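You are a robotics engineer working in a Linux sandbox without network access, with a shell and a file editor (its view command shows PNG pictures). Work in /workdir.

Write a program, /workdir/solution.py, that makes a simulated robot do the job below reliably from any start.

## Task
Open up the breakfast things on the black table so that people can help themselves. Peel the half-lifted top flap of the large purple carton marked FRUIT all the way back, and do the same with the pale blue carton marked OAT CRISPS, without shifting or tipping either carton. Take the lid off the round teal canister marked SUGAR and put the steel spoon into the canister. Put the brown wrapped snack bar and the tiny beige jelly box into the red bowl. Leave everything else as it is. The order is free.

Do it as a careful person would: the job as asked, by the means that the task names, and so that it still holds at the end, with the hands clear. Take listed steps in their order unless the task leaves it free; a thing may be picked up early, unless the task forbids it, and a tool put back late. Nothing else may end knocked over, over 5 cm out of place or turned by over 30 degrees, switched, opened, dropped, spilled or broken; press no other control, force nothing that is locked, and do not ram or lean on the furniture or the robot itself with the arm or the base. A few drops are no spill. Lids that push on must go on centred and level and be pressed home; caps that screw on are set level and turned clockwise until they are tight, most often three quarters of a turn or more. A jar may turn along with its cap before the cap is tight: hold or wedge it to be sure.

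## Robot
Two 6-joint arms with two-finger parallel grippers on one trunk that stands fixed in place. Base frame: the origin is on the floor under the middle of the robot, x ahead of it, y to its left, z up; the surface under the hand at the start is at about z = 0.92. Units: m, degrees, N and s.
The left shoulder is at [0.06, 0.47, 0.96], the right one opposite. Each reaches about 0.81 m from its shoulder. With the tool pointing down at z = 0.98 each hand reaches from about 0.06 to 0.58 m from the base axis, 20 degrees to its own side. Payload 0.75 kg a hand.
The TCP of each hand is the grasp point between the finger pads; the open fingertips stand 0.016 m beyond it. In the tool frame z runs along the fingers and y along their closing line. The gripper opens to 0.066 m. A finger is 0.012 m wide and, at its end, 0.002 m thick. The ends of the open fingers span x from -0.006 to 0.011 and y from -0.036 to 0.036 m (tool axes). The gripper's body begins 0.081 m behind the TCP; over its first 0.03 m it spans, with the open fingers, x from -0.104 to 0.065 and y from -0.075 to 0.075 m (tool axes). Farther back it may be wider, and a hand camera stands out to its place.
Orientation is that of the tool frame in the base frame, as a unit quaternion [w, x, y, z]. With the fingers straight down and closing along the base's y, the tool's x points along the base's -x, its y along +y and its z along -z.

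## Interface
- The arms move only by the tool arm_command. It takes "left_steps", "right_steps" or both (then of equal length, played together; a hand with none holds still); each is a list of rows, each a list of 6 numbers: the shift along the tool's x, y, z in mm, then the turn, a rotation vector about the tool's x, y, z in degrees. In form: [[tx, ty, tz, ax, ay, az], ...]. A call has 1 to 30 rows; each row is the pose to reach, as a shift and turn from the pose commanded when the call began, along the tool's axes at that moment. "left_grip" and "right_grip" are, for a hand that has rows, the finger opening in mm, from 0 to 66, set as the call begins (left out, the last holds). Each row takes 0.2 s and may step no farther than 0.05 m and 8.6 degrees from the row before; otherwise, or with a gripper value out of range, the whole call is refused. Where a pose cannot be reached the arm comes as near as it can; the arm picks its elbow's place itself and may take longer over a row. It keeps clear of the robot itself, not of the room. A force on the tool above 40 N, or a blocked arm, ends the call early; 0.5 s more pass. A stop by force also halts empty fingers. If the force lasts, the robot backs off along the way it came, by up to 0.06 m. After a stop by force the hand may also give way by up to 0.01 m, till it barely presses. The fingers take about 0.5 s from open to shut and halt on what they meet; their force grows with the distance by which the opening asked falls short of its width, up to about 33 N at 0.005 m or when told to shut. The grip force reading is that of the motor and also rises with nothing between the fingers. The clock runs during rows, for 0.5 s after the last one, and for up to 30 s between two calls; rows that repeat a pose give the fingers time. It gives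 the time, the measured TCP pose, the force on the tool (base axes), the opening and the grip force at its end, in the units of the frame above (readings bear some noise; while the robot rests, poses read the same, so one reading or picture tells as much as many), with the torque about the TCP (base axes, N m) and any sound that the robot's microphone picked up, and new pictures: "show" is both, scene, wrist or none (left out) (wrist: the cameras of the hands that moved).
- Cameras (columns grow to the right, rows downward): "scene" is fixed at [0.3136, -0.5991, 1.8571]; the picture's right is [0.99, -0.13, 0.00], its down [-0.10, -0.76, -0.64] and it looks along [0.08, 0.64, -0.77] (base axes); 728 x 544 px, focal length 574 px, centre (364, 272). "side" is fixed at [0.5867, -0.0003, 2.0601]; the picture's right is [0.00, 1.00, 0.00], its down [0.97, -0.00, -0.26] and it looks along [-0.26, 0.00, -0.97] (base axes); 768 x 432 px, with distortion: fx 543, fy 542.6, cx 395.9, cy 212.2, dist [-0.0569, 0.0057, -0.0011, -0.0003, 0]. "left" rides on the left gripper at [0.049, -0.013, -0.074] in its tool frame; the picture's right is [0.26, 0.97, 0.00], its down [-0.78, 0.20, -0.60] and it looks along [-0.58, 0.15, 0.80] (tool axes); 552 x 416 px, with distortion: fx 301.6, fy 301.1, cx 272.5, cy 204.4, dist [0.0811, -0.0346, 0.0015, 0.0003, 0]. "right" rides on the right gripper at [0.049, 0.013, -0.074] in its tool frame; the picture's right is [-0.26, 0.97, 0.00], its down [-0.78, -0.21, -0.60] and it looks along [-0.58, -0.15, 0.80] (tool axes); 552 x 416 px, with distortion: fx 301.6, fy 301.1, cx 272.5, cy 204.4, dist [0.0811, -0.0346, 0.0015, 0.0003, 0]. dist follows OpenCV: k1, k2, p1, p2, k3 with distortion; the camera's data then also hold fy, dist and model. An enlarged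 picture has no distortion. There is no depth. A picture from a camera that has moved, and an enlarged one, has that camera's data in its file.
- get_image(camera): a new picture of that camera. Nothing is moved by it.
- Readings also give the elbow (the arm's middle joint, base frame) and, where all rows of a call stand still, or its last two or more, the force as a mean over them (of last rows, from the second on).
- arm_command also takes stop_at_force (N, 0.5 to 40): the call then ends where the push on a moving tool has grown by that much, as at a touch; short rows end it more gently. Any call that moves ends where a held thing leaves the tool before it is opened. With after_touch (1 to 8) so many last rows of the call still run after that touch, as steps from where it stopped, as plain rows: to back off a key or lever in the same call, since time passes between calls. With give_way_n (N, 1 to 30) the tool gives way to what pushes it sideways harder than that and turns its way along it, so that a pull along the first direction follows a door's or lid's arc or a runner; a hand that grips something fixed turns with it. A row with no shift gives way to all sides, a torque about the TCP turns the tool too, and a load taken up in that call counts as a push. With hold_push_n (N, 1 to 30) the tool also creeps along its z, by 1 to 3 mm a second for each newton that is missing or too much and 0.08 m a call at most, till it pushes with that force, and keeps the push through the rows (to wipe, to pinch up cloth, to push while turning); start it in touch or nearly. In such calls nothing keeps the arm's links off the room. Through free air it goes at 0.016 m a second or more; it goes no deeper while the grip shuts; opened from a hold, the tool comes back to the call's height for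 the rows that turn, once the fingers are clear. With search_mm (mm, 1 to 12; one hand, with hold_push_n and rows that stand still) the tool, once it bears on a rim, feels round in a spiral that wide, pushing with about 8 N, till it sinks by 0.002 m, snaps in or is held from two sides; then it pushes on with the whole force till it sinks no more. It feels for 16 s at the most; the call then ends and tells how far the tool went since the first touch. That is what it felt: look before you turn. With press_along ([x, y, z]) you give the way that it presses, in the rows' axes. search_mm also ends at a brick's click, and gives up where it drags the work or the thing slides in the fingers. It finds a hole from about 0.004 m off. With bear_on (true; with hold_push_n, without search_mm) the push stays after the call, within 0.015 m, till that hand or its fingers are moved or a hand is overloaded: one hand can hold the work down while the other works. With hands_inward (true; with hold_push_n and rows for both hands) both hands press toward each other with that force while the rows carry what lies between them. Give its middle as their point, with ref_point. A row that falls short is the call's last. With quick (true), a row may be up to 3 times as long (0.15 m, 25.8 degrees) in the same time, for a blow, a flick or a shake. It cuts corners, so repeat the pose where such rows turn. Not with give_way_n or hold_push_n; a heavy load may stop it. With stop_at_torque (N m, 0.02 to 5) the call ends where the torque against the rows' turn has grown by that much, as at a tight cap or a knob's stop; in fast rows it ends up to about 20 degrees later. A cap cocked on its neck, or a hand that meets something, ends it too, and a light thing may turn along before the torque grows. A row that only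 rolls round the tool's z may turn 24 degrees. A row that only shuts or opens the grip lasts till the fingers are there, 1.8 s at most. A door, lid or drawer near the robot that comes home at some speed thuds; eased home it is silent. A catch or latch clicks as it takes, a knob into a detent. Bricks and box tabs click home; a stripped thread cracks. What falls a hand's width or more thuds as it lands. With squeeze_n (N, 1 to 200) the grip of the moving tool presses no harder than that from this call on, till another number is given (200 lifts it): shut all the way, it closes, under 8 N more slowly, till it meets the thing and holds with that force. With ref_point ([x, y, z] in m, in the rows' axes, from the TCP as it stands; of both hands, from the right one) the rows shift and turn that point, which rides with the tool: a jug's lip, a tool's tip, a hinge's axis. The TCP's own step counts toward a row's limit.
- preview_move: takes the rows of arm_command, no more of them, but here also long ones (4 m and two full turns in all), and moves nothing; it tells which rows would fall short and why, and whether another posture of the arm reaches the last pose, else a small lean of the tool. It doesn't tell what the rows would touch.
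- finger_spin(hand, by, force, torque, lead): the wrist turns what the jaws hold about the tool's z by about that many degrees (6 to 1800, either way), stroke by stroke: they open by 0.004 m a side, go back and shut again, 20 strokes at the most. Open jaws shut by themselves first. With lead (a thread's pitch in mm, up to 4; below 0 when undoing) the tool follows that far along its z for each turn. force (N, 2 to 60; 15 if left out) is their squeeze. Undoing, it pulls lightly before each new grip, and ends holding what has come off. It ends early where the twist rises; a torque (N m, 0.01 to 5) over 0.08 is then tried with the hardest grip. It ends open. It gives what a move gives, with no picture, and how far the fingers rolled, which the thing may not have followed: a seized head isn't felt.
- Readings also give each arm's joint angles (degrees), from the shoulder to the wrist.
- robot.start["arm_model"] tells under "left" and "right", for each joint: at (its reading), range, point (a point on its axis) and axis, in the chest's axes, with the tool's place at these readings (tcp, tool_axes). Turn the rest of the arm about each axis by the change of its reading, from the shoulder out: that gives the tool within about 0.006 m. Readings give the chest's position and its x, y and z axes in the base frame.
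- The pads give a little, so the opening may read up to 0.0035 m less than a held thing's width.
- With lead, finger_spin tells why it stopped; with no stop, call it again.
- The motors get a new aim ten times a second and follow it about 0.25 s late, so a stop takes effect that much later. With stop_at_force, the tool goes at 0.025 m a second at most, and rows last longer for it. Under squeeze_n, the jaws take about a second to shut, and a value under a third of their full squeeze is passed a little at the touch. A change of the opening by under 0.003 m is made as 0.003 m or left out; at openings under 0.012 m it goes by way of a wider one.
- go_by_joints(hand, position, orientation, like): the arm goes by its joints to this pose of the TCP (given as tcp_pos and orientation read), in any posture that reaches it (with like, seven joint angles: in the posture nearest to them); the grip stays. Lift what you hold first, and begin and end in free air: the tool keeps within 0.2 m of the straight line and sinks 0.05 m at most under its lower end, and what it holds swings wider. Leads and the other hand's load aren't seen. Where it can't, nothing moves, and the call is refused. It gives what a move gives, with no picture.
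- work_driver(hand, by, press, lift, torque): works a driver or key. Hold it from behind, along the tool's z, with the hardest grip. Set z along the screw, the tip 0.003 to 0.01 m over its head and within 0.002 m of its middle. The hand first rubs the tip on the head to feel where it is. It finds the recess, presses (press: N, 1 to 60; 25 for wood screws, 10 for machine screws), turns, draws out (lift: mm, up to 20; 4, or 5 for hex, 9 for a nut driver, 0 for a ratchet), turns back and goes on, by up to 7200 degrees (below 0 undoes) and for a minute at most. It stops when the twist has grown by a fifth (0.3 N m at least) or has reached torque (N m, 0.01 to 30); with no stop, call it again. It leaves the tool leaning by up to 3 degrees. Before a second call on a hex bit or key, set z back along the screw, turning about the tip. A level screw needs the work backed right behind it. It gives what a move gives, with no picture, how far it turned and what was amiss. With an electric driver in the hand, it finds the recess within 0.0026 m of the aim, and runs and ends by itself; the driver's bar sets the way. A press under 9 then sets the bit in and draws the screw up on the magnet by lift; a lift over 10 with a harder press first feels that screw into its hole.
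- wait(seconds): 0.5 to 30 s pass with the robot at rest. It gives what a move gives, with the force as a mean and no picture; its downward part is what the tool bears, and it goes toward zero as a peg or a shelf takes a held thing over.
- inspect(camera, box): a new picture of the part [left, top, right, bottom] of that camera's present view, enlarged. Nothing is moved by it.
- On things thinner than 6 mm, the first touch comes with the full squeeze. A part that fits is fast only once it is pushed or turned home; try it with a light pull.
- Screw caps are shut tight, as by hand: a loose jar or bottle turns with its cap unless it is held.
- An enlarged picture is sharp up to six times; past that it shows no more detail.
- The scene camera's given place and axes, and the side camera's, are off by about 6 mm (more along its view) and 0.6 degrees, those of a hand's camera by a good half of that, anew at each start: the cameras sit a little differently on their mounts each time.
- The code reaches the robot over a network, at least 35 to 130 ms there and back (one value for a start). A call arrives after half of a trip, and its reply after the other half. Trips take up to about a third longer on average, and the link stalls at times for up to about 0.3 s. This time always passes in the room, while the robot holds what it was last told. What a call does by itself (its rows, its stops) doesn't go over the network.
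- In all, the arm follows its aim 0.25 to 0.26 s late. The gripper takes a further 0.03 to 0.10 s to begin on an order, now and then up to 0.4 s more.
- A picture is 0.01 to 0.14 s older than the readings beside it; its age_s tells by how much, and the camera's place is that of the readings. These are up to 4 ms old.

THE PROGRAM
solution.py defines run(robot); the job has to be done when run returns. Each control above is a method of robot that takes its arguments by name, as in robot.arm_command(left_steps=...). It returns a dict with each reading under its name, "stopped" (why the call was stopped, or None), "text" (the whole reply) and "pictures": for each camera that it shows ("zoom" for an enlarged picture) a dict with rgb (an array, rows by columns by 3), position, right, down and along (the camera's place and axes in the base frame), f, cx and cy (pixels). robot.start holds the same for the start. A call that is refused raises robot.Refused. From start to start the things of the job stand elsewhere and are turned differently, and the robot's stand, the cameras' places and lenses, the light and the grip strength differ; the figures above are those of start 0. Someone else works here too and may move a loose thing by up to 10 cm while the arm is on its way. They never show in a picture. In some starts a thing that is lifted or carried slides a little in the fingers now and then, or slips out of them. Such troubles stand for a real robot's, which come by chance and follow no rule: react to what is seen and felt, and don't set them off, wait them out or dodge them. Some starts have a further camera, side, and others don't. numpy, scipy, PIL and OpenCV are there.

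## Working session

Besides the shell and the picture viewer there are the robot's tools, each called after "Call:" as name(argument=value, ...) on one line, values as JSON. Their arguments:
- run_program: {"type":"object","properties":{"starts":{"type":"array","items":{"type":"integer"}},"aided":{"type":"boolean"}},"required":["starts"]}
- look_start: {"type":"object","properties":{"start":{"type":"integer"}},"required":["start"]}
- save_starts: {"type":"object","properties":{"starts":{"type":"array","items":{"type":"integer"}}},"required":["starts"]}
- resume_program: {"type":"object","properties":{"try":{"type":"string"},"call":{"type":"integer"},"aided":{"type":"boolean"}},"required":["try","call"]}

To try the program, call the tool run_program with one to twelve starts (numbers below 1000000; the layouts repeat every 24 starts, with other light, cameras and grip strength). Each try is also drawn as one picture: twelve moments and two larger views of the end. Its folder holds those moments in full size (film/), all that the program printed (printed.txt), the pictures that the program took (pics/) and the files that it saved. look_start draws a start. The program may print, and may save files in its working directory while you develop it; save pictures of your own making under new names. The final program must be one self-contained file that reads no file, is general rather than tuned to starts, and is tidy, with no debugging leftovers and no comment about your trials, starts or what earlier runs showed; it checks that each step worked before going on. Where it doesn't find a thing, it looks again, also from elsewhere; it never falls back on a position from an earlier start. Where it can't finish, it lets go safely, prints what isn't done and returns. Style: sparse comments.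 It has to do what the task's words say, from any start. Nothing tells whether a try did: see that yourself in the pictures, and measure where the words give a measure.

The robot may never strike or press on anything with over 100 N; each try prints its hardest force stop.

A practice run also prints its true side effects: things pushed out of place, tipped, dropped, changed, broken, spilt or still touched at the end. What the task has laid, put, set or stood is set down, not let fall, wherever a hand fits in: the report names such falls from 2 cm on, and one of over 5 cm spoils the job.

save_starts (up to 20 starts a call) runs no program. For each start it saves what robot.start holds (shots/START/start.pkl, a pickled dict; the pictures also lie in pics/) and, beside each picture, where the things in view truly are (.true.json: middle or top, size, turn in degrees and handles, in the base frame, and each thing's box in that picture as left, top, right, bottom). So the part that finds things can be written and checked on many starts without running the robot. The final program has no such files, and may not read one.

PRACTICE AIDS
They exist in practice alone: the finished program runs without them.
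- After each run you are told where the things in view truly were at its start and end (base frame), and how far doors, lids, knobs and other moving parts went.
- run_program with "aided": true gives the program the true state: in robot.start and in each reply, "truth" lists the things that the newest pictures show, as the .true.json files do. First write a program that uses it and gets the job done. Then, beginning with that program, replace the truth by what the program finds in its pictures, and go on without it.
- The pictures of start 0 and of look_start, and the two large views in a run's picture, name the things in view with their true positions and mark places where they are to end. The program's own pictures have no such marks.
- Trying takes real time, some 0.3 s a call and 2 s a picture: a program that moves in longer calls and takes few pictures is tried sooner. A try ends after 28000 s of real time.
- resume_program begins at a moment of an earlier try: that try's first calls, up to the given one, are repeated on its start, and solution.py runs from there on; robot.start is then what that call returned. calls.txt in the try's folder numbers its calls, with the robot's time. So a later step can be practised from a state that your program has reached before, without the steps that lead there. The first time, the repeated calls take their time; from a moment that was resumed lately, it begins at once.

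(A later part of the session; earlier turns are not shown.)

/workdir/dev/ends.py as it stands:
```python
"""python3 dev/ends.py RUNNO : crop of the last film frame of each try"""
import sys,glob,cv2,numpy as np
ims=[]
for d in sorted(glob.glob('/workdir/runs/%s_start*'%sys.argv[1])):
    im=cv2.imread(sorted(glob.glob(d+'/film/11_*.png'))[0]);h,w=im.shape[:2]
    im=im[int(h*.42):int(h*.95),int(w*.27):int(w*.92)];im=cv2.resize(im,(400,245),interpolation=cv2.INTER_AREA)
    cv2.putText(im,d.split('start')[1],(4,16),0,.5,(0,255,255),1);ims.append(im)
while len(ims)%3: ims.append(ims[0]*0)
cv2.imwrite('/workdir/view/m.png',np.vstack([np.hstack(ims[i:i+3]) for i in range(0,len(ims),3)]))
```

```bash
cd /workdir; python3 dev/ends.py 044; cp view/m.png view/e044.png; python3 dev/ends.py 046; cp view/m.png view/e046.png; cmp solution.py dev/final_v7.py && cmp solution.py runs/046_start180/solution.py && echo final
```

```text
final
```

View /workdir/view/e046.png

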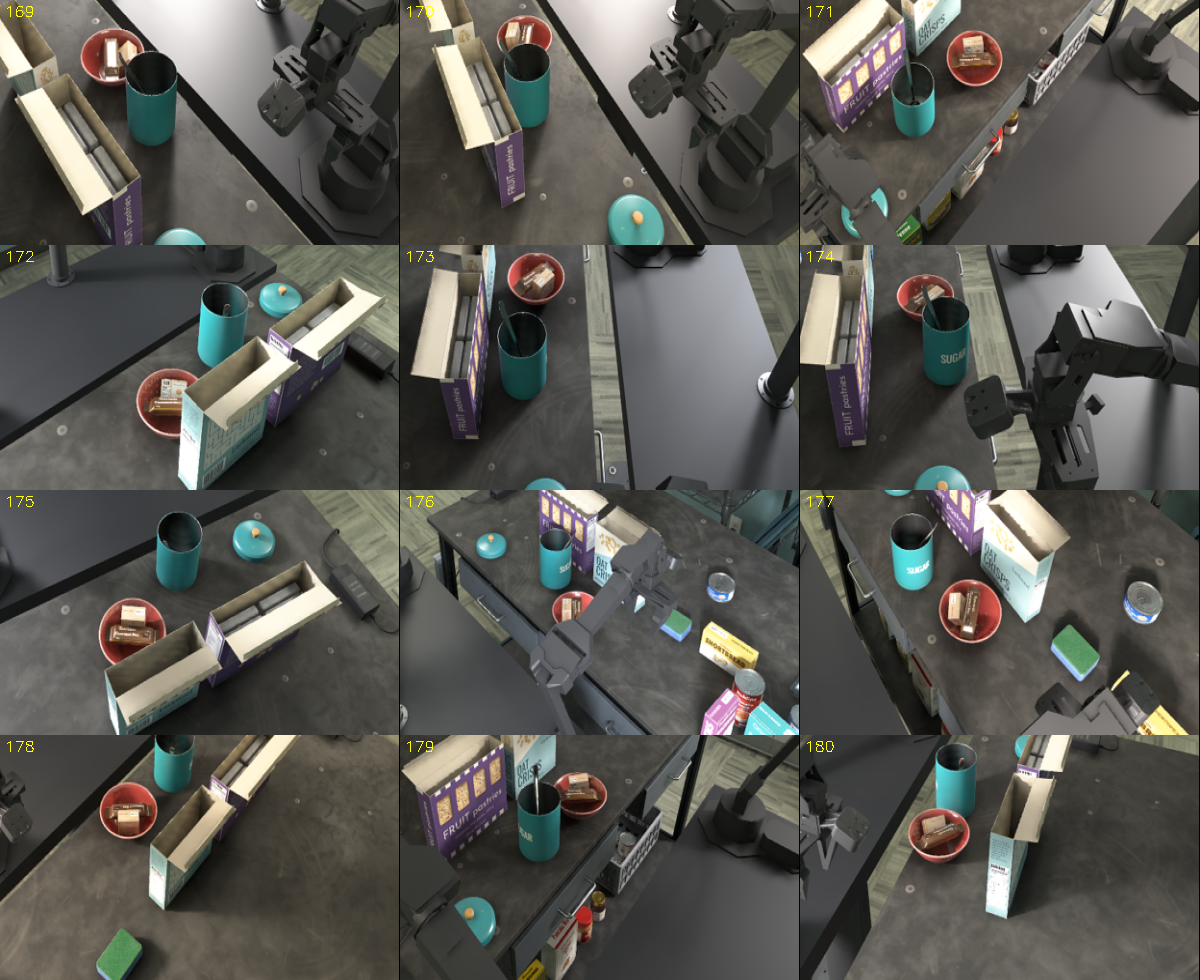

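View /workdir/view/e044.png

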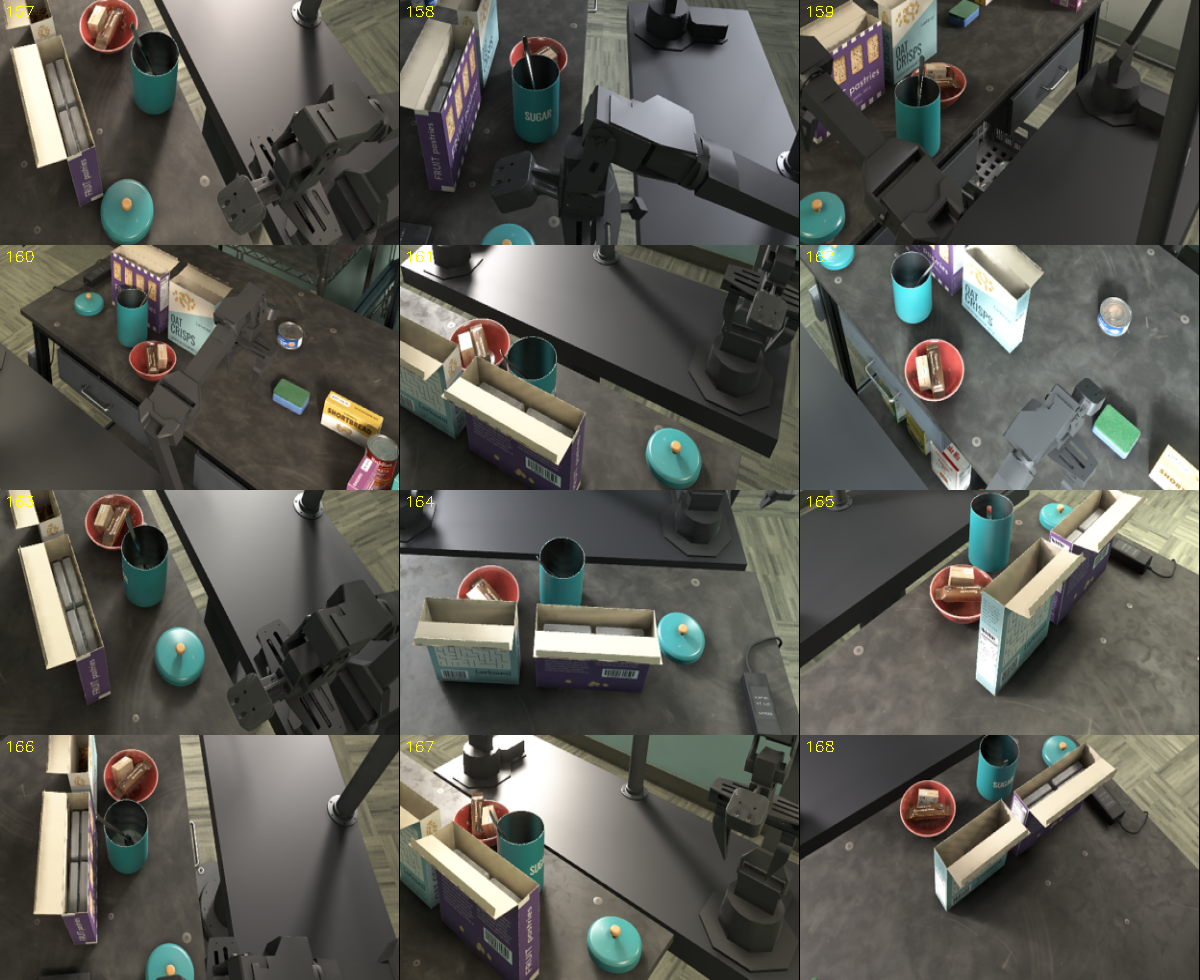

